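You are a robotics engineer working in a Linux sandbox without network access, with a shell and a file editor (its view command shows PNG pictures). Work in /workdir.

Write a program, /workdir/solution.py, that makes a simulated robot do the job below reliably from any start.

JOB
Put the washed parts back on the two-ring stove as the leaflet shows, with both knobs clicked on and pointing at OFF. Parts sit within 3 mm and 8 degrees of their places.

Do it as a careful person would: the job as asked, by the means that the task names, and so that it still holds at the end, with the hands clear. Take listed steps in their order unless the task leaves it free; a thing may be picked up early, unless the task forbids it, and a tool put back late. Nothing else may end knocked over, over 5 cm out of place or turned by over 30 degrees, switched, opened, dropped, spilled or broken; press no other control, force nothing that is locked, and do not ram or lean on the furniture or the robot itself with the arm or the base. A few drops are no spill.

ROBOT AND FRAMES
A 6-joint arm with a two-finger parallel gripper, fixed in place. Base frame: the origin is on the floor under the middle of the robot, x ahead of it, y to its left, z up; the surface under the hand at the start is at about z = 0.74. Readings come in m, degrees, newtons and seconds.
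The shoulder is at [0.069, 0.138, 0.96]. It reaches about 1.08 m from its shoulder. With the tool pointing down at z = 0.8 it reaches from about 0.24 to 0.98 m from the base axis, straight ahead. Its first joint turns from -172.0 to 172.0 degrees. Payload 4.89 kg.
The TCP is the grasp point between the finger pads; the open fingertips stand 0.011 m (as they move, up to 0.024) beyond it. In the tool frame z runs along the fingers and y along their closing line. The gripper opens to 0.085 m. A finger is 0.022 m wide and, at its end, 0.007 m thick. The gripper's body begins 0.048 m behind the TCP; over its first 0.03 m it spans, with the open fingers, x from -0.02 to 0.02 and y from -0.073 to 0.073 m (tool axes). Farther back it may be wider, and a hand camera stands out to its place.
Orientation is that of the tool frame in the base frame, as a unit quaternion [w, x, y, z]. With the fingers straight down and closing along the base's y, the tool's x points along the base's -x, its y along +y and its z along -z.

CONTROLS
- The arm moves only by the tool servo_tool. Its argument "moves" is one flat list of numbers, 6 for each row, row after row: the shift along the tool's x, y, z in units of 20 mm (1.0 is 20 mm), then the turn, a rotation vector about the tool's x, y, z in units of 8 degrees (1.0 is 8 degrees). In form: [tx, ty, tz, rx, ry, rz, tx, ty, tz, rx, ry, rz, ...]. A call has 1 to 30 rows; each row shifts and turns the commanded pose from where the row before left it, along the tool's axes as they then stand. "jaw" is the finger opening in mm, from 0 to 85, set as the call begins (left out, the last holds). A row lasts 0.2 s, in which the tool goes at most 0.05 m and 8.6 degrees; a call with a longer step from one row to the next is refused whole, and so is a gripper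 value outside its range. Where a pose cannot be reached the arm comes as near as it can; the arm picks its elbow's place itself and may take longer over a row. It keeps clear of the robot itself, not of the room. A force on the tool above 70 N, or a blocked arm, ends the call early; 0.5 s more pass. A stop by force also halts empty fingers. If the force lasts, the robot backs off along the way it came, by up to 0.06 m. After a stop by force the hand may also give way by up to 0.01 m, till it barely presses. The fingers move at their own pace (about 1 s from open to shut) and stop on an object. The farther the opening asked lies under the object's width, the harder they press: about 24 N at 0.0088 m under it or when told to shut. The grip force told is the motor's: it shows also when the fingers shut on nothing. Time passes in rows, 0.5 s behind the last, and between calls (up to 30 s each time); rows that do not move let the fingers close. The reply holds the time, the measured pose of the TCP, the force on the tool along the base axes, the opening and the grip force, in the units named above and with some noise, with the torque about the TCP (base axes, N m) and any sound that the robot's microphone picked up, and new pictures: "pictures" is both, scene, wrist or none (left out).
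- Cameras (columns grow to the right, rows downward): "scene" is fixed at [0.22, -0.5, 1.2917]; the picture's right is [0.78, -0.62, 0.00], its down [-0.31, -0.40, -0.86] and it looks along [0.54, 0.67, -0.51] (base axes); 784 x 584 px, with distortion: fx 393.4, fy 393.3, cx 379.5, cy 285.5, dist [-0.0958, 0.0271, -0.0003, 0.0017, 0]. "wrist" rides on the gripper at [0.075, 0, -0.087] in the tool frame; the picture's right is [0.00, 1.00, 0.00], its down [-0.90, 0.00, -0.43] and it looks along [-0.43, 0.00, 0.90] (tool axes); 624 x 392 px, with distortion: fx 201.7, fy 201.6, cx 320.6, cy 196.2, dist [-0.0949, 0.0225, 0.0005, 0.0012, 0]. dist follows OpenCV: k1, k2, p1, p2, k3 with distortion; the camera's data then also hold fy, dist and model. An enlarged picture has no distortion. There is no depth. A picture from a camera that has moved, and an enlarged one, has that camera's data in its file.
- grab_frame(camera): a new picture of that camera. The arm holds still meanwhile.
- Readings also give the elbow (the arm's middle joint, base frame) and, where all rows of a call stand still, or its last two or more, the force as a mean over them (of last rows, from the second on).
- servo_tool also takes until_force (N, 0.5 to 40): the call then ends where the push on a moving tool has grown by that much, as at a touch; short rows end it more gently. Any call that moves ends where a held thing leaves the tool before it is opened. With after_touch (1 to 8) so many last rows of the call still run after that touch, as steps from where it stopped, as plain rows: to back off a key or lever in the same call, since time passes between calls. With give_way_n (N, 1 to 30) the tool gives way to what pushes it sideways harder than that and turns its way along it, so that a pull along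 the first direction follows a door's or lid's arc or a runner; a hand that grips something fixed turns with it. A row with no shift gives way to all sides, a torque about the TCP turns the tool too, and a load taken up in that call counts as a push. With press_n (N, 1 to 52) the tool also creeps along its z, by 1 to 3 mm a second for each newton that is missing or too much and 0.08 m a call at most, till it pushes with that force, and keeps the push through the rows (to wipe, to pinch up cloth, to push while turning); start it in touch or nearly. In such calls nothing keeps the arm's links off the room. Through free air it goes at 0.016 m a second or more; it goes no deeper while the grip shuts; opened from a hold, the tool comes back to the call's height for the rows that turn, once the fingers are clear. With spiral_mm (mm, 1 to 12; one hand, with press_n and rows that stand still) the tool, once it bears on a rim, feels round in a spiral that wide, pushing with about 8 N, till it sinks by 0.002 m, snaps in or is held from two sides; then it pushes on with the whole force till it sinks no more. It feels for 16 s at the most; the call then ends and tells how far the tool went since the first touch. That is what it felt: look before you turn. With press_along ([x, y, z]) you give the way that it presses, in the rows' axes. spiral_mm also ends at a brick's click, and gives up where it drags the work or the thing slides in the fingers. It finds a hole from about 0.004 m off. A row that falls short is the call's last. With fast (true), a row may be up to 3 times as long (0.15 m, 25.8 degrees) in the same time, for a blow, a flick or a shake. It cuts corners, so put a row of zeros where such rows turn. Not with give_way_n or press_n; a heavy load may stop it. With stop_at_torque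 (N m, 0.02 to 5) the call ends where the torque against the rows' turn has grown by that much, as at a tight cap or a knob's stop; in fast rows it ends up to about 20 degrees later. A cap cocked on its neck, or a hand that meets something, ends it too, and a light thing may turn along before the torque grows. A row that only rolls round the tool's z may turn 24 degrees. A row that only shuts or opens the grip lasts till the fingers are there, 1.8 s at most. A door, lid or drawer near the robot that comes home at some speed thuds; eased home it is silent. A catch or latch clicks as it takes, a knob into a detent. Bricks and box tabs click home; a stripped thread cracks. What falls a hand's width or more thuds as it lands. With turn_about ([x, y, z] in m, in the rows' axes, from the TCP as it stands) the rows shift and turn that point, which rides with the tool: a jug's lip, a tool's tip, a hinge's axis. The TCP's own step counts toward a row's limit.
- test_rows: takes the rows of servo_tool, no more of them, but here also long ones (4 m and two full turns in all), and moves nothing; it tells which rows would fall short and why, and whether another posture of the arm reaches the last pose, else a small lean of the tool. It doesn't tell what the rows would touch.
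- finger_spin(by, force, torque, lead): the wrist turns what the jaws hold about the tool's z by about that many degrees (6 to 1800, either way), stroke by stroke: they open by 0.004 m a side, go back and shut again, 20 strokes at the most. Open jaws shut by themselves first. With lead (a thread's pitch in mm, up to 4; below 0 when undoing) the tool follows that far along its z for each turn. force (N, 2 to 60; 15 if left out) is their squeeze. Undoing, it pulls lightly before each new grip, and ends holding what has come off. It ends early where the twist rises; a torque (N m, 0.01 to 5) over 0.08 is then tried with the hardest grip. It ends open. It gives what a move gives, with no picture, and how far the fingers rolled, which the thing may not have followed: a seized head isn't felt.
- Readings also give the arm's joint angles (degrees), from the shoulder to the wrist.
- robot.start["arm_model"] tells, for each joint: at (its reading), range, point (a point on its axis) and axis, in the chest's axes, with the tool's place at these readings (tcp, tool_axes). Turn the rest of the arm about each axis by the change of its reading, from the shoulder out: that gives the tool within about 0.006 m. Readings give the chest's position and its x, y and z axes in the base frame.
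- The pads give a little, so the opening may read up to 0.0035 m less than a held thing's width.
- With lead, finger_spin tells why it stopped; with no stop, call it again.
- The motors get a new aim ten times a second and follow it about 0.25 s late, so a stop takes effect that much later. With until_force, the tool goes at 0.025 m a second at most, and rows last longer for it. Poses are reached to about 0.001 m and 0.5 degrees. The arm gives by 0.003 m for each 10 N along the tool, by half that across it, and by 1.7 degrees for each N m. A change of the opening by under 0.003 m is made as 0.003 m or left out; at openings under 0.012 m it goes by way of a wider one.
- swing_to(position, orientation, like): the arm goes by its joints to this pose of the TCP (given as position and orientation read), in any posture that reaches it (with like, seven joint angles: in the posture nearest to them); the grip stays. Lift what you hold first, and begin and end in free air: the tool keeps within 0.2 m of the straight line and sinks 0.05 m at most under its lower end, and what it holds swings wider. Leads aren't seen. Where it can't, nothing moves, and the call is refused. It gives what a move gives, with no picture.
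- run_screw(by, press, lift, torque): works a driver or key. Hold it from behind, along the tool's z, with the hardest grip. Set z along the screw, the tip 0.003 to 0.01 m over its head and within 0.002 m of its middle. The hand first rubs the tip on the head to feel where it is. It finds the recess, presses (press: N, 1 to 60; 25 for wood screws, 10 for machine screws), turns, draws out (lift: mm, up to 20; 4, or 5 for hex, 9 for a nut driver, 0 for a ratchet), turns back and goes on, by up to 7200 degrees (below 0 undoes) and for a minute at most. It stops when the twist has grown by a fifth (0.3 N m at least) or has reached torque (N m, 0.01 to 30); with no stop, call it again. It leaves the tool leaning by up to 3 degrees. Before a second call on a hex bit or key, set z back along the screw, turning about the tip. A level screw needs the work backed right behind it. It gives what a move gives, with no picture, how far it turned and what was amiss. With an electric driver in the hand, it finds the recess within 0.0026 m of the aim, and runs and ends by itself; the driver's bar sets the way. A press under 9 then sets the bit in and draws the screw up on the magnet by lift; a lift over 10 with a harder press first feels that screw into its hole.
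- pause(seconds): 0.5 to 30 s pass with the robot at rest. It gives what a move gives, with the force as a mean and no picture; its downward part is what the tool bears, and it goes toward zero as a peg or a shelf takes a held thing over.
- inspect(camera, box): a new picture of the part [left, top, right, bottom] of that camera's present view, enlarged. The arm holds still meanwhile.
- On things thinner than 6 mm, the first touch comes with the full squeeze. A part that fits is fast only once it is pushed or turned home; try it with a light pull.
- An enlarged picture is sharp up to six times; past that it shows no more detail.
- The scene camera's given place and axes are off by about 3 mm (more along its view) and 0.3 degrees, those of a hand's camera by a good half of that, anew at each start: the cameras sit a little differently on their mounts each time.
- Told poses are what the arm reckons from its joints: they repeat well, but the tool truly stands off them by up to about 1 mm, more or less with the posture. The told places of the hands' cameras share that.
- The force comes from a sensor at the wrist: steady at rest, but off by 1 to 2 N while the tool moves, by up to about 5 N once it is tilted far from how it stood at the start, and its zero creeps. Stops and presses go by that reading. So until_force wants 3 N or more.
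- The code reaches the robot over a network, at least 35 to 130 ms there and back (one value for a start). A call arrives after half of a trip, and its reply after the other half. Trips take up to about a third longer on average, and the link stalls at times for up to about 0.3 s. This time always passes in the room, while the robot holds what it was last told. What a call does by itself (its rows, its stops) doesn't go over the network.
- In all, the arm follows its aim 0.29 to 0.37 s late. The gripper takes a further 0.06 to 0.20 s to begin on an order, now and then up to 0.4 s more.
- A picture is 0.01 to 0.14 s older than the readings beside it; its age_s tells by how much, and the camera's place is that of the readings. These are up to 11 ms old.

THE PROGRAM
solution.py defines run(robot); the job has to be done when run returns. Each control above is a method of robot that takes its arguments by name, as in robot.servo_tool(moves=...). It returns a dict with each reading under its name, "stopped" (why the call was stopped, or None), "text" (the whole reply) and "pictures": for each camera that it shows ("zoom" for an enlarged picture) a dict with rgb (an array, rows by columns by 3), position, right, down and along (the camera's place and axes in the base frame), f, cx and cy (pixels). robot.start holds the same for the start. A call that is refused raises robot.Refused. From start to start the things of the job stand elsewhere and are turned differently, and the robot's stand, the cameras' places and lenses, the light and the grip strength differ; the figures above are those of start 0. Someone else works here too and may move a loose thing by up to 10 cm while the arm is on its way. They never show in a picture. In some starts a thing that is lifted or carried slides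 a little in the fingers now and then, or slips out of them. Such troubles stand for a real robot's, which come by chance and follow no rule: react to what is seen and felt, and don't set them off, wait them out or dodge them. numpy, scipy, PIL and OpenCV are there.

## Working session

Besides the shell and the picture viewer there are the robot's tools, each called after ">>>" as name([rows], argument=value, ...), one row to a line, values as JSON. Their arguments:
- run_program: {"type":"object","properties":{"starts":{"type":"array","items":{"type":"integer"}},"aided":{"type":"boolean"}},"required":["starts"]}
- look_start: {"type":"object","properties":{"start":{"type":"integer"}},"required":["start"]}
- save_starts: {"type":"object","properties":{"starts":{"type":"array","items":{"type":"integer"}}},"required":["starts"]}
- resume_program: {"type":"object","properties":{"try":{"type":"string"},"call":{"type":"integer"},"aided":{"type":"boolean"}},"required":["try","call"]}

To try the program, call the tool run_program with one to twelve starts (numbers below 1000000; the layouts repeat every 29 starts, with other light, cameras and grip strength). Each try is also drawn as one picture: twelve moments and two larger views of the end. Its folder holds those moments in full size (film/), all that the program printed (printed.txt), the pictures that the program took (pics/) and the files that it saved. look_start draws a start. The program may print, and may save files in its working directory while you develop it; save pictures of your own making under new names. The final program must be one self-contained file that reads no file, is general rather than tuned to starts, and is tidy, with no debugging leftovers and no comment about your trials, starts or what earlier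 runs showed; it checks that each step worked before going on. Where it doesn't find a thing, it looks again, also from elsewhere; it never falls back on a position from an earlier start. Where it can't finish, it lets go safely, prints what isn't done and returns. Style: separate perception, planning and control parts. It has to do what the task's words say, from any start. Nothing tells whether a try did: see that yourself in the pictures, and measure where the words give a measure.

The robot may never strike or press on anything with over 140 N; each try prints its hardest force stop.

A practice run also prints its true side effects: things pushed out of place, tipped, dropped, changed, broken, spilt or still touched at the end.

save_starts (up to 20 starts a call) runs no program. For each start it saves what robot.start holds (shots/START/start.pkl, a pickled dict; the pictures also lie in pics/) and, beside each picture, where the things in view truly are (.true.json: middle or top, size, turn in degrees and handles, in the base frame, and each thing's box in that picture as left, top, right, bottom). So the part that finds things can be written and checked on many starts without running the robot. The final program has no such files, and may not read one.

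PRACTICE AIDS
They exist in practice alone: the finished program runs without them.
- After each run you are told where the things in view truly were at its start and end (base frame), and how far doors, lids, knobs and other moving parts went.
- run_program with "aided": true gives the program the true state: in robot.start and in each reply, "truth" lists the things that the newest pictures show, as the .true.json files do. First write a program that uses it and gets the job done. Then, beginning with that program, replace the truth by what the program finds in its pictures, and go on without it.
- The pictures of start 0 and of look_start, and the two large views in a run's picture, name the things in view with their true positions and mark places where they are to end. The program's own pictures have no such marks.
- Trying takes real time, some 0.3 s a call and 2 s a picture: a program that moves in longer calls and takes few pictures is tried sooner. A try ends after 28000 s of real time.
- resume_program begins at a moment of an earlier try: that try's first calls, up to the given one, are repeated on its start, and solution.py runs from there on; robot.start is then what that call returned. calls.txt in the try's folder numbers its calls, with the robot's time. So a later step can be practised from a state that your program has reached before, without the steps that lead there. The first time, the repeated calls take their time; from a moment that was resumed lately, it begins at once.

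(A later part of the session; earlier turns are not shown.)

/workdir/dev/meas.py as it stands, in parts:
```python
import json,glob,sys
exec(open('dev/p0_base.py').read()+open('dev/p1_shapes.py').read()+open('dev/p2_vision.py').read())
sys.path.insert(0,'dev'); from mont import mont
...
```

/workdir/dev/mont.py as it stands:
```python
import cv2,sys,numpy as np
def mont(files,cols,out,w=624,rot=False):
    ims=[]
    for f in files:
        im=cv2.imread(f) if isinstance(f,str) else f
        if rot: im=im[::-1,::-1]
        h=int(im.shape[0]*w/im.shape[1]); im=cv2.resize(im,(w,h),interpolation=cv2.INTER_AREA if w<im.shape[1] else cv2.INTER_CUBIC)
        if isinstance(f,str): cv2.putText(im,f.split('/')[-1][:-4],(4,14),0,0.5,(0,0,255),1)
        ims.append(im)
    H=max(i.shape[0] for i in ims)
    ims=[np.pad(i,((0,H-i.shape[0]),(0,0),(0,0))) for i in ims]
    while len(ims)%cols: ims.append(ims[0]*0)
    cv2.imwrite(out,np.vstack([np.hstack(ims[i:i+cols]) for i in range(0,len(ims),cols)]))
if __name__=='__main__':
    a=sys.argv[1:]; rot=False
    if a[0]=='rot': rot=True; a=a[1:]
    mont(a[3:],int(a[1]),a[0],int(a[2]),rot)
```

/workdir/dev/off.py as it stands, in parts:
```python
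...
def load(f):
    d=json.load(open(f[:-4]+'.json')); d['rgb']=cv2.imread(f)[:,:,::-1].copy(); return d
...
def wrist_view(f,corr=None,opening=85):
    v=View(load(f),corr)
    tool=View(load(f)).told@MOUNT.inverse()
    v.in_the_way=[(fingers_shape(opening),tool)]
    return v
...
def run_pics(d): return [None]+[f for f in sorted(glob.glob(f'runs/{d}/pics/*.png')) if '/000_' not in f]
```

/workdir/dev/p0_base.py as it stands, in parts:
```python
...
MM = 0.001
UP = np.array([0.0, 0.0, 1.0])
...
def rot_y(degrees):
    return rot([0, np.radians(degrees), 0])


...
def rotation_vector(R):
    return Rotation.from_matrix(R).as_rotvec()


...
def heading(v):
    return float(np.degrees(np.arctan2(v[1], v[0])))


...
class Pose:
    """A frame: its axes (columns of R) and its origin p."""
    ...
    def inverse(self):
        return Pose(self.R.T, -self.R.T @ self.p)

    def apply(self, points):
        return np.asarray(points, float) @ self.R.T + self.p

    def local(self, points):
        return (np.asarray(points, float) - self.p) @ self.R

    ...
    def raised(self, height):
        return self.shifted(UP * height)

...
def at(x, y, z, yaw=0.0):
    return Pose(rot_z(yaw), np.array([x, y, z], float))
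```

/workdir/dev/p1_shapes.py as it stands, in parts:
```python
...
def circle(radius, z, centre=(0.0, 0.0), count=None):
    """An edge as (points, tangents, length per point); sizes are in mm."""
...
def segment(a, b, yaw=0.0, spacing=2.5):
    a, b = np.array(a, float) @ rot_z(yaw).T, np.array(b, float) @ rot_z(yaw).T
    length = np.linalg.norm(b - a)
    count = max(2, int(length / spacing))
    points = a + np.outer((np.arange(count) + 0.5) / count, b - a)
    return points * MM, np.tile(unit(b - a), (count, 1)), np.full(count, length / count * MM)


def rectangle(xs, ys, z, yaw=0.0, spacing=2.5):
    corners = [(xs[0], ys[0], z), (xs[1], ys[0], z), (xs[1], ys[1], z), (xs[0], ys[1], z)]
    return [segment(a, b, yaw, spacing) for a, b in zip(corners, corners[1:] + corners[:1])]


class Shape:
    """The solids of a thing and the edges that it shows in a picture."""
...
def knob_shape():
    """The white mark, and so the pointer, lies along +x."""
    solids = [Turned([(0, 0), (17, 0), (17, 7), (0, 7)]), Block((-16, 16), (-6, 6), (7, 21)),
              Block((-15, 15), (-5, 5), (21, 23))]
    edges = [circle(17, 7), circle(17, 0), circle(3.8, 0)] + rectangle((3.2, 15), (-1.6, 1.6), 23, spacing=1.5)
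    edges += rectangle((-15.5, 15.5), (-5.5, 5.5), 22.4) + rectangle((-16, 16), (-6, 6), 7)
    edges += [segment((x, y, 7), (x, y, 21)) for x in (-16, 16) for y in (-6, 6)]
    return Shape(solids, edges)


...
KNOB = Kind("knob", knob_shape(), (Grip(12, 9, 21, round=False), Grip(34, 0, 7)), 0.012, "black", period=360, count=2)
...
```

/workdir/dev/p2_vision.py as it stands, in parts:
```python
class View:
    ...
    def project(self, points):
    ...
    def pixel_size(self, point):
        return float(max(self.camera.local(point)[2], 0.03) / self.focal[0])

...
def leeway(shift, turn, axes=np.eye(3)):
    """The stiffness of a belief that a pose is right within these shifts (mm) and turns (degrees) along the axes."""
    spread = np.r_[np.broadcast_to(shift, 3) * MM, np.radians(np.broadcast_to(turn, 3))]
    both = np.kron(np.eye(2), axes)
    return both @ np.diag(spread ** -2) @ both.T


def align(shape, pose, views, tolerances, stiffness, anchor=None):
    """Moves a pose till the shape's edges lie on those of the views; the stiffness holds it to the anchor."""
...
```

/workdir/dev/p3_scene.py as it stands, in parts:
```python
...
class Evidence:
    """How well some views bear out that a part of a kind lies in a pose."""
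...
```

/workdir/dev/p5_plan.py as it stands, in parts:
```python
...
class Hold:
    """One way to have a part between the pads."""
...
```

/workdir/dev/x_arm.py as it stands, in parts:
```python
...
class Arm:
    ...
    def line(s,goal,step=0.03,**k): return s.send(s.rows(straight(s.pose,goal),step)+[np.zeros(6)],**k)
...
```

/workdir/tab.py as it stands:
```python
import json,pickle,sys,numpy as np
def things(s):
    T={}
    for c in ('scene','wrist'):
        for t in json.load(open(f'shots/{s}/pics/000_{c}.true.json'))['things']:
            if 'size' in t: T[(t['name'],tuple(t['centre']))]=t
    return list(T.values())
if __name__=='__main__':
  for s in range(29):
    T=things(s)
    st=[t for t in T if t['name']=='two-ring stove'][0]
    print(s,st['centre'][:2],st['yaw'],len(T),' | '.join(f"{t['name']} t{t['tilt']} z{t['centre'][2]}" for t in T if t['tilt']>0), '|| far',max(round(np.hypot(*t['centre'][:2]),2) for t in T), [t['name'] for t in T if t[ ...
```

```bash
cd /workdir && cat dev/z_debug.py dev/off.py; cat runs/012_start3/printed.txt | head -150
```

```text
def _debug():
    import time
    def f(p): return np.round(p.p * 1000, 1).tolist(), np.round(np.degrees(rotation_vector(p.R)), 1).tolist()
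    def wrap_(owner, name, after):
        orig = getattr(owner, name) if owner else globals()[name]
        def new(*a, **k):
            t = time.process_time(); r = orig(*a, **k); after(r, time.process_time() - t, *a, **k); return r
        setattr(owner, name, new) if owner else globals().__setitem__(name, new)
    G = {}
    def ev(e): return f"s{e.share:.2f} f{e.finish:.2f} m{e.merit*1000:.0f}"
    def desc(p): return f"{p.kind.name} {np.round(p.middle*1000,1).tolist()} t{p.pose.tilt:.0f} n{len(p.views)} " + (ev(Evidence(p.kind, p.pose, p.views[:1])) if p.views else "")
    def run_(r, dt, s, rows, goal, **k):
        G['t'] = s.reading['time']
        x = [l for l in s.reading['text'].splitlines() if l.startswith('heard')]
        if s.reading['stopped'] or x or 'press_n' in k or 'jaw' in k:
            print(f"    . {G['t']:.0f}s", {a: b for a, b in k.items() if a != 'press_along'}, (s.reading['stopped'] or '')[:150].replace('the force on the tool changed by as much as was asked; the commanded pose now lies on the row\'s line, as far along as the tool got', 'touch'), x, np.round(s.pose.p*1000,1).tolist(), s.reading['force'], 'w', s.reading['width'])
    wrap_(Arm, '_run', run_)
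    def view_(r, dt, s, pic):
        G['n'] = G.get('n', 0) + 1
    wrap_(Eye, '_view', view_)
    wrap_(None, 'align_with_camera', lambda r, dt, *a: print('  cal', f(r[0]), f(r[1])))
    def disc(r, dt, s, views, thorough=False):
        new = [p for p in s.parts if id(p) not in G.setdefault('known', {}) and not p.seat]
        G['known'].update({id(p): p for p in new})
        print(f"  discover pic{G['n']} th={thorough} {dt:.1f}s missing", [k.name for k in s.missing()], *['\n      + ' + desc(p) for p in new])
    wrap_(Scene, 'discover', disc)
    orig_review = Scene.review
    def review(s, view):
        old = {p: p.pose for p in s.parts}
        orig_review(s, view)
        for p, pose in old.items():
            if p not in s.parts: print(f"  review pic{G['n']} LOST", p.kind.name, ev(Evidence(p.kind, fit_part(p.kind, pose, [s.among_others(view)]), [s.among_others(view)])))
            elif p.pose is not pose: print(f"  review pic{G['n']}", desc(p), 'moved %.1f/%.1f' % misfit(p.kind, p.pose, pose))
    Scene.review = review
    wrap_(Job, 'plan_pick', lambda r, dt, s, part, seat: print('  pick', part.kind.name, r and f"l{r.hold.lean} d{r.hold.depth} a{r.hold.aside} g{r.hold.gap} w{r.hold.grip.width} st{180-r.tool.tilt:.0f} yaw{heading(-r.tool.R[:,0]):.0f}", f"{dt:.1f}s"))
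    wrap_(None, 'fit_held', lambda r, dt, kind, held, tool, view: print(f"  held pic{G['n']}", ev(r[1]), 'd', np.round((r[0].apply(kind.shape.middle) - held.apply(kind.shape.middle)) * 1000, 1).tolist(), np.round(np.degrees(rotation_vector(r[0].R @ held.R.T)), 1).tolist(), f"{dt:.1f}s"))
    wrap_(Scene, 'stove_in', lambda r, dt, s, v: print('  stove_in', r and np.round((r.p - s.stove.p) * 1000, 1).tolist(), f"{dt:.1f}s"))
    wrap_(Scene, 'seen_on_seat', lambda r, dt, s, seat, e, v: print(f"  seen pic{G['n']}", seat.name, r and (desc(r[0]), np.round(r[1], 1).tolist())))
    orig_lower = Job.lower_into
    def lower(s, goal, seat):
        print('  lower goal', np.round(goal.p * 1000, 1).tolist()); return orig_lower(s, goal, seat)
    Job.lower_into = lower


_debug()
import json,glob,sys,time,pickle,os
os.environ.setdefault('OMP_NUM_THREADS','1'); os.environ.setdefault('OPENBLAS_NUM_THREADS','1')
sys.path.insert(0,'dev'); sys.path.insert(0,'.')
exec(''.join(open(f).read() for f in sorted(glob.glob('dev/p[0-9]_*.py'))))
from mont import mont
from tab import things as true_things
def load(f):
    d=json.load(open(f[:-4]+'.json')); d['rgb']=cv2.imread(f)[:,:,::-1].copy(); return d
def draw(view,items,labels=None,im=None):
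    im=np.ascontiguousarray(view.rgb[:,:,::-1]).copy() if im is None else im
    for n,(shape,pose) in enumerate(items):
        e=SeenEdges(shape,pose,view)
        for u in view.project(e.points):
            cv2.circle(im,(int(round(u[0]*16)),int(round(u[1]*16))),12,(255,0,255),-1,cv2.LINE_AA,4)
        if labels and len(e.index): cv2.putText(im,labels[n],tuple(int(x) for x in view.project(pose.p)),0,0.5,(0,0,255),1)
    return im
def start_of(s): return pickle.load(open(f'shots/{s}/start.pkl','rb'))
def pose_of(reading):
    w, x, y, z = reading["orientation"]
    return Pose(Rotation.from_quat([x, y, z, w]).as_matrix(), np.array(reading["position"], float))
_s=start_of(0); MOUNT=pose_of(_s).inverse()@camera_of(_s['pictures']['wrist'])
def wrist_view(f,corr=None,opening=85):
    v=View(load(f),corr)
    tool=View(load(f)).told@MOUNT.inverse()
    v.in_the_way=[(fingers_shape(opening),tool)]
    return v
NAMES={'drip pan':PAN,'large burner':LARGE_BURNER,'small burner':SMALL_BURNER,'large flame ring':LARGE_RING,'small flame ring':SMALL_RING,'large burner cover':LARGE_COVER,'small burner cover':SMALL_COVER,'pan support':SUPPORT,'coffee pot trivet':TRIVET,'gas knob':KNOB}
def run_pics(d): return [None]+[f for f in sorted(glob.glob(f'runs/{d}/pics/*.png')) if '/000_' not in f]
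  cal ([775.3, 131.0, 806.2], [0.0, -0.0, 0.1]) ([-0.7, 1.3, 0.9], [0.0, -0.0, 0.0])
  discover pic9 th=False 9.2s missing [] 
      + pan support [856.8, -192.4, 780.5] t0 n1 s0.86 f0.99 m1097 
      + pan support [835.2, 458.8, 780.6] t0 n1 s0.81 f0.97 m1036 
      + drip pan [630.1, 410.5, 757.2] t0 n1 s0.90 f0.99 m676 
      + drip pan [630.4, -148.6, 757.2] t0 n1 s0.87 f0.99 m630 
      + small flame ring [827.9, -347.9, 745.7] t0 n1 s0.96 f0.99 m270 
      + trivet [605.6, 131.0, 758.1] t0 n1 s0.87 f0.97 m248 
      + large flame ring [581.1, 538.6, 757.7] t0 n1 s0.79 f0.88 m228 
      + large cover [605.4, 295.6, 757.7] t0 n2 s0.78 f0.99 m173 
      + small burner [601.7, -290.9, 767.1] t0 n1 s0.75 f0.98 m197 
      + large burner [700.3, 530.9, 766.8] t0 n2 s0.63 f1.00 m192 
      + small cover [574.7, -42.1, 757.7] t0 n2 s0.77 f1.00 m137 
      + knob [574.2, 210.2, 762.6] t0 n1 s0.70 f0.96 m112 
      + knob [572.9, 56.4, 762.6] t0 n1 s0.75 f0.75 m103
  pick knob l0 d6.0 a0 g9 w12 st0 yaw23 1.4s
    . 47s {'jaw': 30.0}  [] [745.4, -240.2, 1077.1] [0.4, -0.1, -0.7] w 0.0304
  review pic10 trivet [605.6, 130.8, 758.2] t0 n2 s0.94 f0.86 m231 moved 0.2/0.0
  review pic10 knob [574.3, 210.0, 762.6] t0 n2 s0.78 f0.97 m136 moved 0.3/0.3
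  pick knob l0 d6.0 a0 g9 w12 st0 yaw23 0.6s
    . 59s {'jaw': 0.0}  [] [573.0, 209.5, 784.0] [0.9, 0.2, 0.7] w 0.0121
  held pic11 s0.73 f1.00 m86 d [-1.7, 0.3, -0.1] [0.0, -0.3, 0.1] 0.2s
  stove_in [0.3, -0.3, 0.2] 0.0s
  lower goal [693.8, 218.3, 842.2]
    . 70s {'until_force': 4} stopped in row 11: touch [] [693.9, 218.7, 842.1] [0.5, 0.2, 0.2] w 0.0121
    . 72s {'press_n': 22}  ['heard: snap'] [694.2, 218.4, 841.1] [-5.2, -0.9, 21.1] w 0.0121
    . 75s {'jaw': 30.0}  [] [694.3, 218.7, 840.0] [0.3, -0.3, -0.2] w 0.0304
  stove_in [0.4, -0.3, 0.0] 0.0s
  seen pic12 left knob ('knob [695.2, 218.9, 820.0] t1 n1 s0.85 f0.96 m158', [0.4, 0.9])
left knob: seated
  pick knob l0 d6.0 a0 g9 w12 st0 yaw-97 0.6s
  review pic13 knob [572.3, 56.3, 762.7] t0 n2 s0.78 f0.98 m138 moved 0.6/0.6
  pick knob l0 d6.0 a0 g9 w12 st0 yaw-98 0.6s
    . 90s {'jaw': 0.0}  [] [573.1, 56.0, 784.4] [1.1, 0.1, 0.2] w 0.0121
  held pic14 s0.74 f1.00 m89 d [-1.6, 0.3, -0.6] [-0.0, -19.6, -0.0] 0.2s
  stove_in [0.4, -0.0, 0.4] 0.0s
  held pic15 s0.75 f0.97 m86 d [1.8, 0.1, -3.9] [0.1, -0.4, 0.1] 0.2s
  stove_in [-0.5, 0.4, 0.3] 0.0s
  lower goal [701.2, 42.9, 836.8]
    . 106s {'until_force': 4} stopped in row 3: touch [] [701.3, 42.7, 853.9] [-0.5, 1.3, -1.3] w 0.0121
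    . 109s {'press_n': 9}  [] [701.6, 42.7, 853.8] [-2.2, 1.3, 8.5] w 0.0121
    . 118s {'press_n': 9, 'spiral_mm': 3} stopped in row 8: it sank and bears again, or is held from two sides; the commanded pose is now the measured one [] [705.3, 41.8, 846.8] [-1.1, 2.5, -0.2] w 0.0121
  held pic16 s0.66 f1.00 m75 d [0.4, -0.0, 2.1] [0.0, 8.2, 0.1] 0.2s
  stove_in [-0.3, 0.3, 0.1] 0.0s
  held pic17 s0.64 f1.00 m69 d [0.1, 0.0, -0.0] [-0.0, 0.2, 0.1] 0.2s
  stove_in [0.5, 0.2, -0.1] 0.0s
  lower goal [700.8, 42.6, 839.0]
    . 129s {'until_force': 4} stopped in row 5: touch [] [700.8, 42.3, 851.1] [0.1, 1.4, -0.9] w 0.0121
    . 131s {'press_n': 9}  [] [700.8, 42.2, 846.2] [-2.3, 1.0, 8.6] w 0.0121
    . 137s {'press_n': 9, 'spiral_mm': 3} stopped in row 8: it sank and bears again, or is held from two sides; the commanded pose is now the measured one [] [700.3, 42.5, 845.9] [0.6, 0.3, -0.5] w 0.0121
  held pic18 s0.65 f0.99 m72 d [-0.0, -0.1, -0.0] [0.0, 0.1, 0.1] 0.2s
  stove_in [0.6, 0.2, -0.1] 0.0s
  lower goal [700.7, 42.7, 839.0]
    . 144s {'until_force': 4} stopped in row 7: touch [] [700.3, 42.6, 846.0] [-0.4, 0.9, -1.0] w 0.0121
    . 146s {'press_n': 9}  [] [700.3, 42.6, 845.8] [-3.2, 1.2, 10.2] w 0.0121
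    . 153s {'press_n': 9, 'spiral_mm': 3} stopped in row 8: it sank and bears again, or is held from two sides; the commanded pose is now the measured one [] [700.6, 42.8, 845.6] [-1.2, 0.1, -1.1] w 0.0121
right knob: the part didn't go in
  held pic19 s0.48 f1.00 m28 d [0.1, 0.3, -0.0] [-0.0, -0.1, 0.0] 0.2s
    . 164s {'until_force': 3.5} stopped in row 10: touch [] [750.7, -114.1, 786.8] [0.6, 0.2, 0.0] w 0.0121
    . 166s {'jaw': 30.0}  [] [750.7, -114.1, 786.8] [0.7, 0.1, -0.4] w 0.0304
  discover pic20 th=False 0.3s missing [] 
      + knob [745.1, -113.5, 762.6] t0 n1 s0.84 f1.00 m148
  review pic21 drip pan [630.6, -148.8, 757.2] t0 n2 s0.88 f0.98 m572 moved 0.3/0.0
  review pic21 trivet [605.5, 131.0, 758.2] t0 n3 s0.92 f0.95 m235 moved 0.2/0.0
  review pic21 small cover [574.6, -42.3, 757.7] t0 n3 s0.94 f1.00 m136 moved 0.3/0.0
  review pic21 knob [745.2, -113.7, 762.7] t0 n2 s0.77 f0.95 m139 moved 0.2/0.1
  pick knob l0 d6.0 a0 g9 w12 st0 yaw-0 0.6s
  review pic22 knob [745.2, -113.7, 762.7] t0 n3 s0.76 f1.00 m133 moved 0.0/0.1
  pick knob l0 d6.0 a0 g9 w12 st0 yaw-0 0.6s
    . 186s {'jaw': 0.0}  [] [745.8, -113.5, 784.1] [0.5, -0.7, -0.5] w 0.0121
  held pic23 s0.76 f1.00 m97 d [0.4, 0.2, -1.0] [0.1, -18.7, 0.0] 0.2s
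  stove_in [-0.6, 0.4, 0.2] 0.0s
  held pic24 s0.74 f0.99 m88 d [1.6, 0.2, -4.1] [-0.0, -0.6, 0.0] 0.2s
  stove_in [-0.8, 0.9, 0.2] 0.0s
  lower goal [702.0, 43.5, 835.6]
    . 200s {'until_force': 4} stopped in row 3: touch [] [701.8, 43.4, 852.9] [0.0, 1.7, -1.1] w 0.0121
    . 202s {'press_n': 9}  [] [702.0, 43.4, 852.8] [-2.1, 2.0, 8.4] w 0.0121
    . 208s {'press_n': 9, 'spiral_mm': 3} stopped in row 8: it sank and bears again, or is held from two sides; the commanded pose is now the measured one [] [705.4, 43.3, 846.1] [-0.5, 1.1, 0.8] w 0.0121
  held pic25 s0.74 f0.98 m87 d [2.2, 0.2, -4.2] [0.1, -0.7, 0.0] 0.2s
  stove_in [-0.9, 1.0, 0.1] 0.0s
  lower goal [702.7, 43.4, 830.8]
    . 214s {'until_force': 4} stopped in row 3: touch [] [703.1, 43.7, 852.6] [0.5, 2.1, -0.2] w 0.0121
    . 217s {'press_n': 9}  [] [703.2, 43.5, 852.6] [0.5, 3.4, 8.2] w 0.0121
    . 225s {'press_n': 9, 'spiral_mm': 3} stopped in row 8: it sank and bears again, or is held from two sides; the commanded pose is now the measured one [] [706.0, 42.8, 846.1] [0.5, 1.1, 0.1] w 0.0121
  held pic26 s0.56 f1.00 m50 d [-1.5, -0.1, 6.7] [-0.1, 7.9, -0.0] 0.2s
    . 238s {'until_force': 3.5} stopped in row 10: touch [] [752.6, -114.6, 786.5] [-0.3, 0.6, -0.7] w 0.0121
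    . 239s {'jaw': 30.0}  [] [752.6, -114.6, 786.4] [-0.7, 0.6, -1.1] w 0.0304
  discover pic27 th=False 0.3s missing [] 
      + knob [745.2, -113.7, 762.6] t0 n1 s0.81 f1.00 m137
  pick knob l0 d6.0 a0 g9 w12 st0 yaw-2 0.7s
  review pic28 knob [745.3, -114.0, 762.6] t0 n2 s0.79 f1.00 m145 moved 0.3/0.7
  pick knob l0 d6.0 a0 g9 w12 st0 yaw-1 0.7s
    . 253s {'jaw': 0.0}  [] [745.7, -114.6, 784.3] [0.3, -0.6, 0.3] w 0.0121
  held pic29 s0.76 f1.00 m98 d [0.6, 0.3, -0.0] [-0.0, -0.1, 0.0] 0.2s
  stove_in [-0.6, 0.7, 0.1] 0.0s
  lower goal [695.4, 43.3, 842.1]
    . 264s {'until_force': 4} stopped in row 12: touch [] [695.3, 43.0, 842.7] [1.3, -0.2, 0.3] w 0.0121
    . 266s {'press_n': 22}  ['heard: snap'] [695.5, 43.4, 841.6] [-3.2, 2.4, 23.2] w 0.0121
    . 270s {'jaw': 30.0}  [] [694.9, 42.5, 840.3] [0.5, -0.1, -0.7] w 0.0304
  stove_in [-0.3, 0.8, -0.2] 0.0s
  seen pic30 right knob ('knob [694.7, 43.7, 819.7] t1 n1 s0.92 f1.00 m188', [0.3, 1.0])
right knob: seated
  pick drip pan l0 d2.0 a0 g9 w42 st0 yaw34 0.7s
    . 274s {'jaw': 60.0}  [] [694.9, 43.2, 911.0] [0.5, 0.0, -0.7] w 0.0605
  review pic31 drip pan [630.2, 410.6, 757.3] t0 n2 s0.87 f0.99 m628 moved 0.1/0.0
  review pic31 large flame ring [581.0, 539.0, 757.8] t0 n2 s0.82 f1.00 m269 moved 0.4/0.0
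  pick drip pan l0 d2.0 a0 g9 w42 st0 yaw35 0.2s
    . 286s {'jaw': 0.0}  [] [630.1, 410.9, 778.3] [0.2, 0.1, -0.8] w 0.0415
  held pic32 s0.75 f1.00 m347 d [0.1, 0.2, -0.5] [0.0, -0.2, 0.0] 0.4s
  stove_in [-0.3, 0.2, 0.1] 0.0s
  lower goal [803.2, 219.0, 833.2]
    . 298s {'until_force': 4} stopped in row 12: touch [] [803.5, 219.2, 833.3] [0.9, 0.3, -0.3] w 0.0415
    . 299s {'jaw': 60.0}  [] [803.5, 219.2, 833.3] [0.7, 0.1, -0.9] w 0.0595
  stove_in [-0.2, 0.1, -0.0] 0.1s
  seen pic33 left drip pan ('drip pan [803.2, 219.6, 812.3] t0 n1 s0.85 f1.00 m598', [0.5, 0.4])
left drip pan: seated
  pick drip pan l0 d2.0 a0 g9 w42 st0 yaw-21 0.2s
  review pic34 drip pan [630.6, -148.9, 757.2] t0 n3 s0.79 f0.99 m516 moved 0.2/0.0
  review pic34 small burner [601.6, -291.3, 767.2] t0 n2 s0.79 f0.79 m147 moved 0.4/0.0
  pick drip pan l0 d2.0 a0 g9 w42 st0 yaw-19 0.2s
    . 313s {'jaw': 0.0}  [] [630.6, -149.6, 778.5] [0.9, 0.0, -0.1] w 0.0412
  held pic35 s0.75 f1.00 m335 d [0.1, 0.2, -0.5] [-0.3, -0.6, -0.0] 0.4s
  stove_in [-0.8, 0.5, 0.7] 0.1s
  lower goal [802.6, 43.4, 833.9]
    . 325s {'until_force': 4} stopped in row 12: touch [] [802.9, 43.2, 833.3] [0.5, 0.2, -1.1] w 0.0412
    . 326s {'jaw': 60.0}  [] [802.9, 43.2, 833.3] [0.6, -0.1, -1.0] w 0.0601
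  stove_in [-0.6, 0.4, 0.5] 0.1s
  seen pic36 right drip pan ('drip pan [802.5, 43.1, 812.5] t1 n1 s0.86 f1.00 m591', [0.2, 0.8])
right drip pan: seated
  pick large burner l0 d10.0 a0 g9 w56 st0 yaw32 1.2s
    . 331s {'jaw': 74.0}  [] [803.7, 43.7, 902.9] [0.5, 0.8, -1.6] w 0.0741
  review pic37 large burner [700.2, 530.9, 767.2] t0 n3 s0.80 f0.97 m344 moved 0.3/0.0
  pick large burner l0 d10.0 a0 g9 w56 st0 yaw35 0.7s
    . 343s {'jaw': 0.0}  [] [700.0, 530.4, 782.4] [0.9, 0.7, -0.5] w 0.0549
  held pic38 s0.76 f1.00 m276 d [-0.4, 0.1, -0.2] [0.0, 0.1, -0.0] 0.3s
  stove_in [0.2, -0.0, 0.4] 0.1s
  lower goal [803.0, 218.9, 838.4]
    . 356s {'until_force': 4} stopped in row 12: touch [] [803.4, 219.2, 838.4] [0.5, -0.1, -0.8] w 0.0549
    . 357s {'jaw': 74.0}  [] [803.4, 219.2, 838.4] [0.6, 0.1, -0.9] w 0.0747
  stove_in [0.2, 0.1, 0.2] 0.1s
  seen pic39 left large burner ('large burner [803.8, 219.5, 823.4] t0 n1 s0.75 f1.00 m319', [0.6, 0.1])
left large burner: seated
  pick small burner l0 d9.0 a0 g9 w44 st0 yaw-41 1.2s
    . 362s {'jaw': 62.0}  [] [803.2, 219.0, 908.6] [0.3, 0.3, -0.9] w 0.0617
  review pic40 small burner [601.6, -291.3, 767.2] t0 n3 s0.73 f0.95 m196 moved 0.0/0.0
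  pick small burner l0 d9.0 a0 g9 w44 st0 yaw-41 0.8s
    . 374s {'jaw': 0.0}  [] [601.6, -291.6, 785.2] [0.9, 0.0, -0.7] w 0.0437
  held pic41 s0.72 f1.00 m175 d [-0.6, 0.4, -0.2] [-0.0, 0.0, 0.0] 0.3s
  stove_in [-0.6, 0.3, 0.3] 0.1s
  lower goal [802.0, 43.1, 841.5]
```

```bash
cd /workdir && cat > dev/t_knob.py <<'EOF'
exec(open('dev/off.py').read())
P=run_pics('012_start3')
corr=Pose(np.eye(3),np.array([-0.7,1.3,0.9])*MM)
ims=[]
for n,pose in ((12,at(0.6952,0.2189,0.8200-0.0115,0)),(30,at(0.6947,0.0437,0.8197-0.0115,0)),(22,at(0.7452,-0.1137,0.7627-0.0115,0)),(11,None),(14,None),(29,None)):
    v=wrist_view(P[n],corr,30)
    im=np.ascontiguousarray(v.rgb[:,:,::-1])
    if pose is None:
        tool=v.told@MOUNT.inverse()
        c=v.project(tool.p+tool.axis*0.02)
    else: c=v.project(pose.p+UP*0.012)
    s=0.028/v.pixel_size(pose.p if pose else tool.p)
    M=np.array([[250/s,0,250-250/s*c[0]],[0,250/s,250-250/s*c[1]]])
    cr=cv2.warpAffine(im,M,(500,500),flags=cv2.INTER_CUBIC)
    cr=(255*(cr/255.)**0.6).astype(np.uint8)
    ims.append(cr)
cv2.imwrite('/tmp/k.png',np.vstack([np.hstack(ims[:3]),np.hstack(ims[3:])]))
EOF
python3 dev/t_knob.py
```

```text
(no output)
```

View /tmp/k.png

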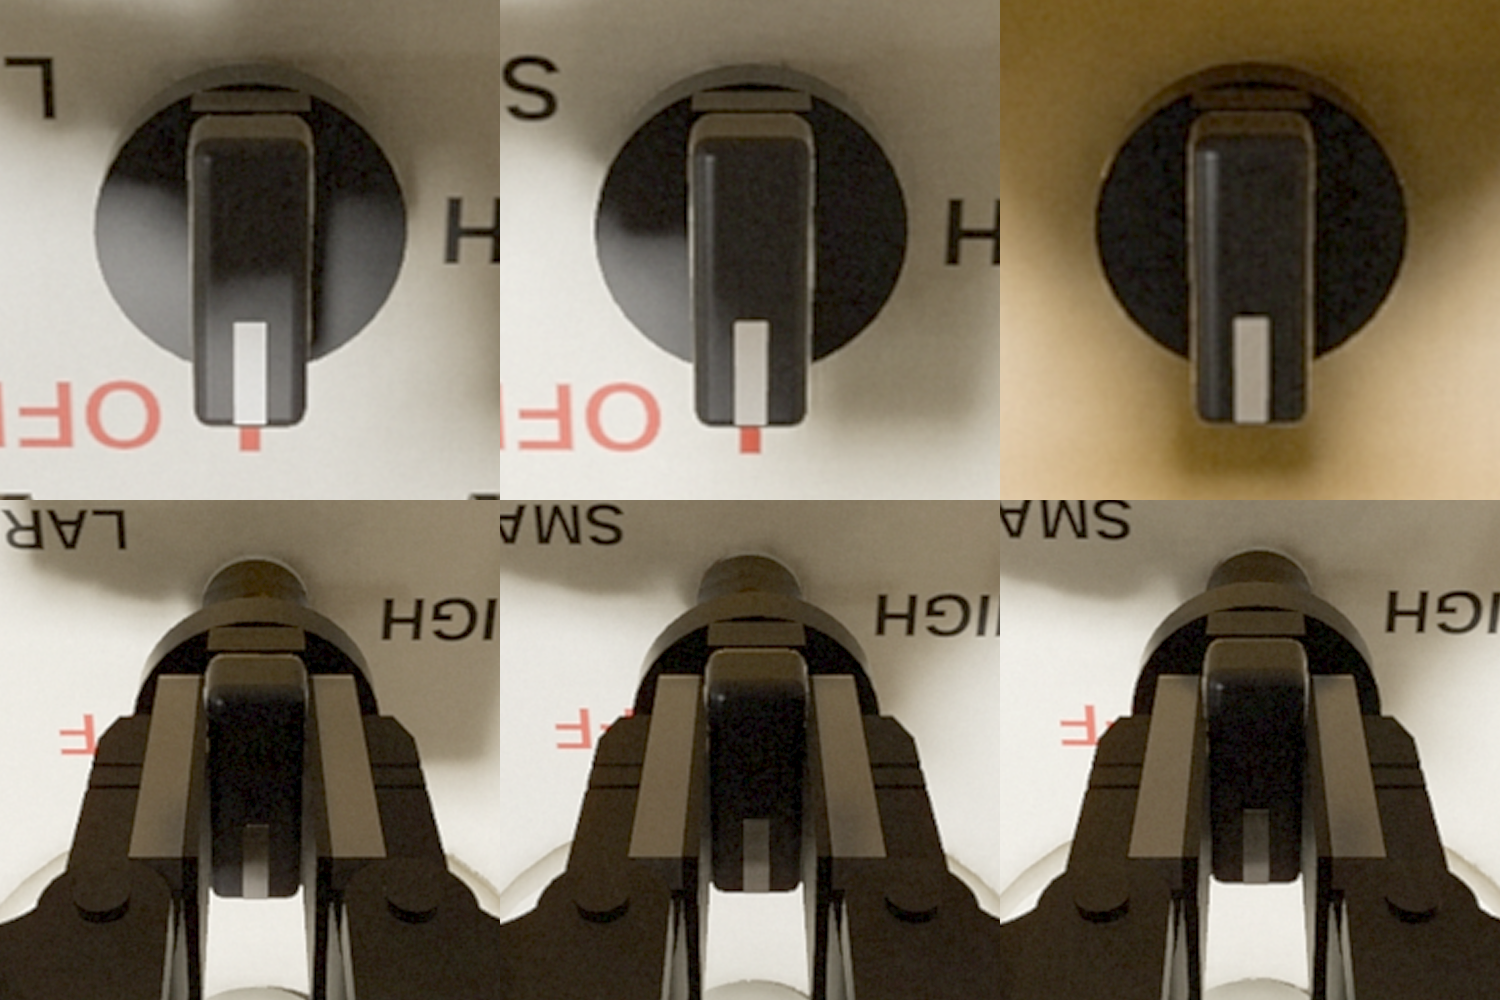

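```bash
cd /workdir && cat > dev/t_knob2.py <<'EOF'
exec(open('dev/off.py').read())
P=run_pics('012_start3')
corr=Pose(np.eye(3),np.array([-0.7,1.3,0.9])*MM)
ims=[]
skirt=Shape(KNOB.shape.solids,[circle(17,7),circle(17,0)]+[segment((-15,y,15),(15,y,15)) for y in (-6,6)])
for n,pose in ((12,at(0.6952,0.2189,0.8200-0.0115,0)),(30,at(0.6947,0.0437,0.8197-0.0115,0)),(22,at(0.7452,-0.1137,0.7627-0.0115,0))):
    v=wrist_view(P[n],corr,30)
    pose=align(skirt,pose,[v],(1,0.6,0.4),leeway((3,3,0.05),(0.05,0.05,3)))
    print(pose.p, heading(pose.R[:,0]), pose.local(v.camera.p))
    im=np.ascontiguousarray(v.rgb[:,:,::-1]); im=(255*(im/255.)**0.6).astype(np.uint8)
    # end face x=-16: (y, z) map ; top z=23: (y,x) map
    ys=np.arange(-20,20,0.1); zs=np.arange(-5,30,0.1); xs=np.arange(-22,22,0.1)
    Y,Z=np.meshgrid(ys,zs); uv=v.project(pose.apply(np.stack([np.full_like(Y,-16),Y,Z],-1)*MM)).astype(np.float32)
    a=cv2.remap(im,uv[...,0],uv[...,1],cv2.INTER_CUBIC)
    for z in range(-5,30): cv2.line(a,(110,(z+5)*10),(120 if z%5 else 135,(z+5)*10),(0,255,0),1)
    for z in range(0,30,5): cv2.putText(a,str(z),(80,(z+5)*10+5),0,0.5,(0,255,0),1)
    Y,X=np.meshgrid(ys,xs); uv=v.project(pose.apply(np.stack([X,Y,np.full_like(Y,23)],-1)*MM)).astype(np.float32)
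    b=cv2.remap(im,uv[...,0],uv[...,1],cv2.INTER_CUBIC)
    for x in range(-20,21): cv2.line(b,(110,(x+22)*10),(120 if x%5 else 135,(x+22)*10),(0,255,0),1)
    for x in range(-20,21,5): cv2.putText(b,str(x),(70,(x+22)*10+5),0,0.5,(0,255,0),1)
    for y in range(-10,11): cv2.line(b,((y+20)*10,400),((y+20)*10,410 if y%5 else 425),(0,255,0),1)
    ims.append(np.vstack([a,b]))
cv2.imwrite('/tmp/k.png',np.hstack(ims))
EOF
python3 dev/t_knob2.py
```

```text
[0.69534411 0.2189187  0.8084995 ] 1.0615195288722443e-07 [-0.07408354 -0.00021709  0.18854453]
[0.6948501  0.04382274 0.80819975] -4.909057622060922e-08 [-0.07269196 -0.00022735  0.18954432]
[ 0.74515083 -0.1136159   0.75119903] -1.3642692426894603e-07 [-0.07249687  0.00040168  0.19104786]
```

View /tmp/k.png

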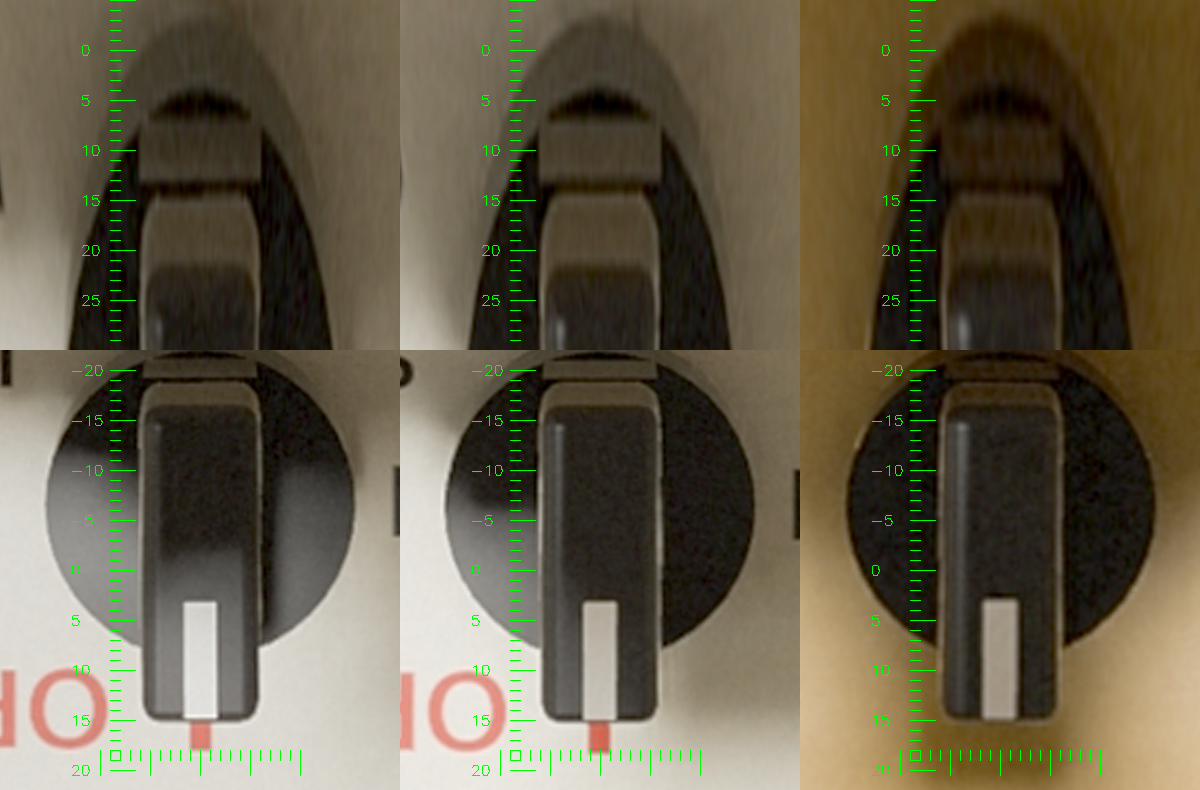

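```bash
cd /workdir && python3 - <<'EOF'
import re
def sub(f,a,b):
    s=open(f).read(); assert s.count(a)==1,(f,a,s.count(a)); open(f,'w').write(s.replace(a,b))
sub('dev/p1_shapes.py','''    edges += rectangle((-15.5, 15.5), (-5.5, 5.5), 22.4) + rectangle((-16, 16), (-6, 6), 7)
    edges += [segment((x, y, 7), (x, y, 21)) for x in (-16, 16) for y in (-6, 6)]
''','''    edges += rectangle((-15.5, 15.5), (-5.5, 5.5), 22.4) + rectangle((-16, 16), (-6, 6), 7)
    edges += [segment((x, y, 7), (x, y, 21)) for x in (-16, 16) for y in (-6, 6)]
    edges += [segment((x, -6, 13.4), (x, 6, 13.4)) for x in (-16, 16)]
''')
EOF
cat > dev/t_held.py <<'EOF'
exec(open('dev/off.py').read())
P=run_pics('012_start3')
corr=Pose(np.eye(3),np.array([-0.7,1.3,0.9])*MM)
hold=Hold(KNOB.grips[0],0,0,6.0,0,9)
for n in (11,14,15,23,24,29):
    v=wrist_view(P[n],corr,12); tool=v.told@MOUNT.inverse()
    held=hold.tool.inverse()
    out=[]
    for sag,pivot in itertools.product((0,0.005),(0,-12,12)):
        guess=(tool@Pose(rot_y(pivot),np.zeros(3))@held).raised(-sag)
        pose=align(KNOB.shape,guess,[v],(3,2,1.2,0.7),leeway((4,0.7,3),(2,8,2),tool.R))
        e=Evidence(KNOB,pose,[v]); h=tool.inverse()@pose
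        out.append(f"m{e.merit*1000:.0f} s{e.share:.2f} {np.round((h.apply(KNOB.shape.middle)-held.apply(KNOB.shape.middle))*1000,1)} {np.degrees(rotation_vector(h.R@held.R.T))[1]:.0f}")
    print(n,*out,sep='\n   ')
EOF
python3 dev/t_held.py; ls runs/; cat shots/0/*wrist*.true.json | head -60
```

```text
11
   m73 s0.63 [ 0.1  0.6 -1.4] -11
   m85 s0.71 [-1.8  0.5 -0.4] -20
   m95 s0.74 [-0.9  0.6 -0.9] 0
   m96 s0.74 [-1.9  0.6  1. ] -1
   m80 s0.68 [-2.9  0.6  1.5] -19
   m92 s0.73 [-1.6  0.6  0.5] 0
14
   m72 s0.68 [-0.8  0.7 -0.5] -18
   m77 s0.72 [-0.8  0.7 -0.3] -20
   m88 s0.73 [-0.4  0.6 -0.4] 1
   m61 s0.63 [-2.   0.7  1.6] -17
   m67 s0.65 [-2.1  0.6  1.8] -19
   m90 s0.74 [-1.1  0.6  0.9] 1
15
   m99 s0.77 [-0.   0.6 -1.6] 1
   m82 s0.69 [ 0.1  0.6 -3.4] -18
   m95 s0.76 [ 0.5  0.6 -2.6] 1
   m108 s0.79 [-1.5  0.6  1.6] 2
   m67 s0.62 [-2.6  0.6  2.4] -18
   m109 s0.80 [-1.2  0.6  1.2] 3
23
   m81 s0.66 [ 1.6  0.6 -0.8] -12
   m83 s0.68 [ 0.6  0.6 -0.5] -19
   m102 s0.76 [ 1.   0.6 -0.4] 2
   m95 s0.75 [0.1 0.6 1.2] 0
   m83 s0.69 [-0.6  0.6  1.4] -18
   m102 s0.77 [0.3 0.6 0.9] 2
24
   m104 s0.76 [ 0.7  0.6 -0.1] 2
   m84 s0.68 [ 1.5  0.6 -3.6] -17
   m103 s0.76 [ 1.   0.6 -0.5] 3
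   m107 s0.79 [-0.2  0.6  1.7] 3
   m70 s0.63 [-1.2  0.5  2.4] -18
   m108 s0.81 [0.1 0.6 1.3] 3
29
   m68 s0.61 [ 1.9  0.5 -0.9] -11
   m76 s0.66 [ 0.7  0.5 -0.4] -19
   m109 s0.78 [ 1.1  0.6 -0.3] 2
   m108 s0.77 [0.2 0.6 1.4] -1
   m80 s0.66 [-0.1  0.5  1.2] -18
   m113 s0.79 [0.4 0.6 1. ] 1
003_start1
004_start1
005_start1
006_start1
007_start2
008_start16
009_start16
010_start3
011_start0
011_start1
011_start11
011_start17
011_start5
011_start6
012_start3cat: 'shots/0/*wrist*.true.json': No such file or directory
```

```bash
cd /workdir && cat tab.py; ls shots/0 shots/0/pics; python3 -c "
import json,glob
f=glob.glob('shots/0/pics/*wrist*.true.json')[0]
d=json.load(open(f)); print(json.dumps(d)[:1800])"; grep -rn "truth" dev/*.py | head
```

```text
import json,pickle,sys,numpy as np
def things(s):
    T={}
    for c in ('scene','wrist'):
        for t in json.load(open(f'shots/{s}/pics/000_{c}.true.json'))['things']:
            if 'size' in t: T[(t['name'],tuple(t['centre']))]=t
    return list(T.values())
if __name__=='__main__':
  for s in range(29):
    T=things(s)
    st=[t for t in T if t['name']=='two-ring stove'][0]
    print(s,st['centre'][:2],st['yaw'],len(T),' | '.join(f"{t['name']} t{t['tilt']} z{t['centre'][2]}" for t in T if t['tilt']>0), '|| far',max(round(np.hypot(*t['centre'][:2]),2) for t in T), [t['name'] for t in T if t['name'] not in ('two-ring stove','drip pan','large burner','small burner','large flame ring','small flame ring','large burner cover','small burner cover','pan support','coffee pot trivet','gas knob','stove parts board')])
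shots/0:
pics
start.pkl

shots/0/pics:
000_scene.json
000_scene.png
000_scene.true.json
000_wrist.json
000_wrist.png
000_wrist.true.json
{"time_s": 0.0, "things": [{"name": "two-ring stove", "centre": [0.828, 0.144, 0.786], "size": [0.36, 0.22, 0.069], "yaw": -87.0, "tilt": 0, "foot_top_z": [0.752, 0.821], "box": [252, 202, 428, 292]}, {"name": "drip pan", "centre": [0.668, 0.416, 0.758], "size": [0.116, 0.116, 0.012], "yaw": -87.0, "tilt": 0, "foot_top_z": [0.752, 0.764], "box": [440, 157, 493, 208]}, {"name": "large burner", "centre": [0.782, 0.595, 0.756], "size": [0.056, 0.056, 0.032], "yaw": 10.0, "tilt": 2, "foot_top_z": [0.739, 0.774], "box": [506, 216, 532, 238]}, {"name": "large flame ring", "centre": [0.637, 0.561, 0.758], "size": [0.056, 0.056, 0.013], "yaw": -108.0, "tilt": 0, "foot_top_z": [0.752, 0.765], "box": [515, 157, 547, 184]}, {"name": "large burner cover", "centre": [0.622, 0.296, 0.758], "size": [0.058, 0.058, 0.013], "yaw": 112.0, "tilt": 0, "foot_top_z": [0.752, 0.765], "box": [403, 148, 432, 177]}, {"name": "pan support", "centre": [0.841, 0.44, 0.781], "size": [0.148, 0.148, 0.059], "yaw": -98.0, "tilt": 0, "foot_top_z": [0.752, 0.811], "box": [424, 221, 497, 281]}, {"name": "drip pan", "centre": [0.698, -0.143, 0.758], "size": [0.116, 0.116, 0.012], "yaw": -87.0, "tilt": 0, "foot_top_z": [0.752, 0.764], "box": [184, 172, 235, 220]}, {"name": "small burner", "centre": [0.65, -0.341, 0.756], "size": [0.044, 0.044, 0.032], "yaw": 76.0, "tilt": 0, "foot_top_z": [0.74, 0.772], "box": [111, 166, 135, 187]}, {"name": "small flame ring", "centre": [0.77, -0.303, 0.757], "size": [0.044, 0.044, 0.013], "yaw": -169.0, "tilt": 33, "foot_top_z": [0.738, 0.777], "box": [150, 213, 164, 232]}, {"name": "small burner cover", "centre": [0.667, -0.03, 0.758], "size":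 [0.046, 0.046, 0.013], "yaw": -87.0, "tilt": 0, "foot_top_z": [0.752, 0.765], "box": [247, 172, 270, 194]}, {"name": "pan support"
```

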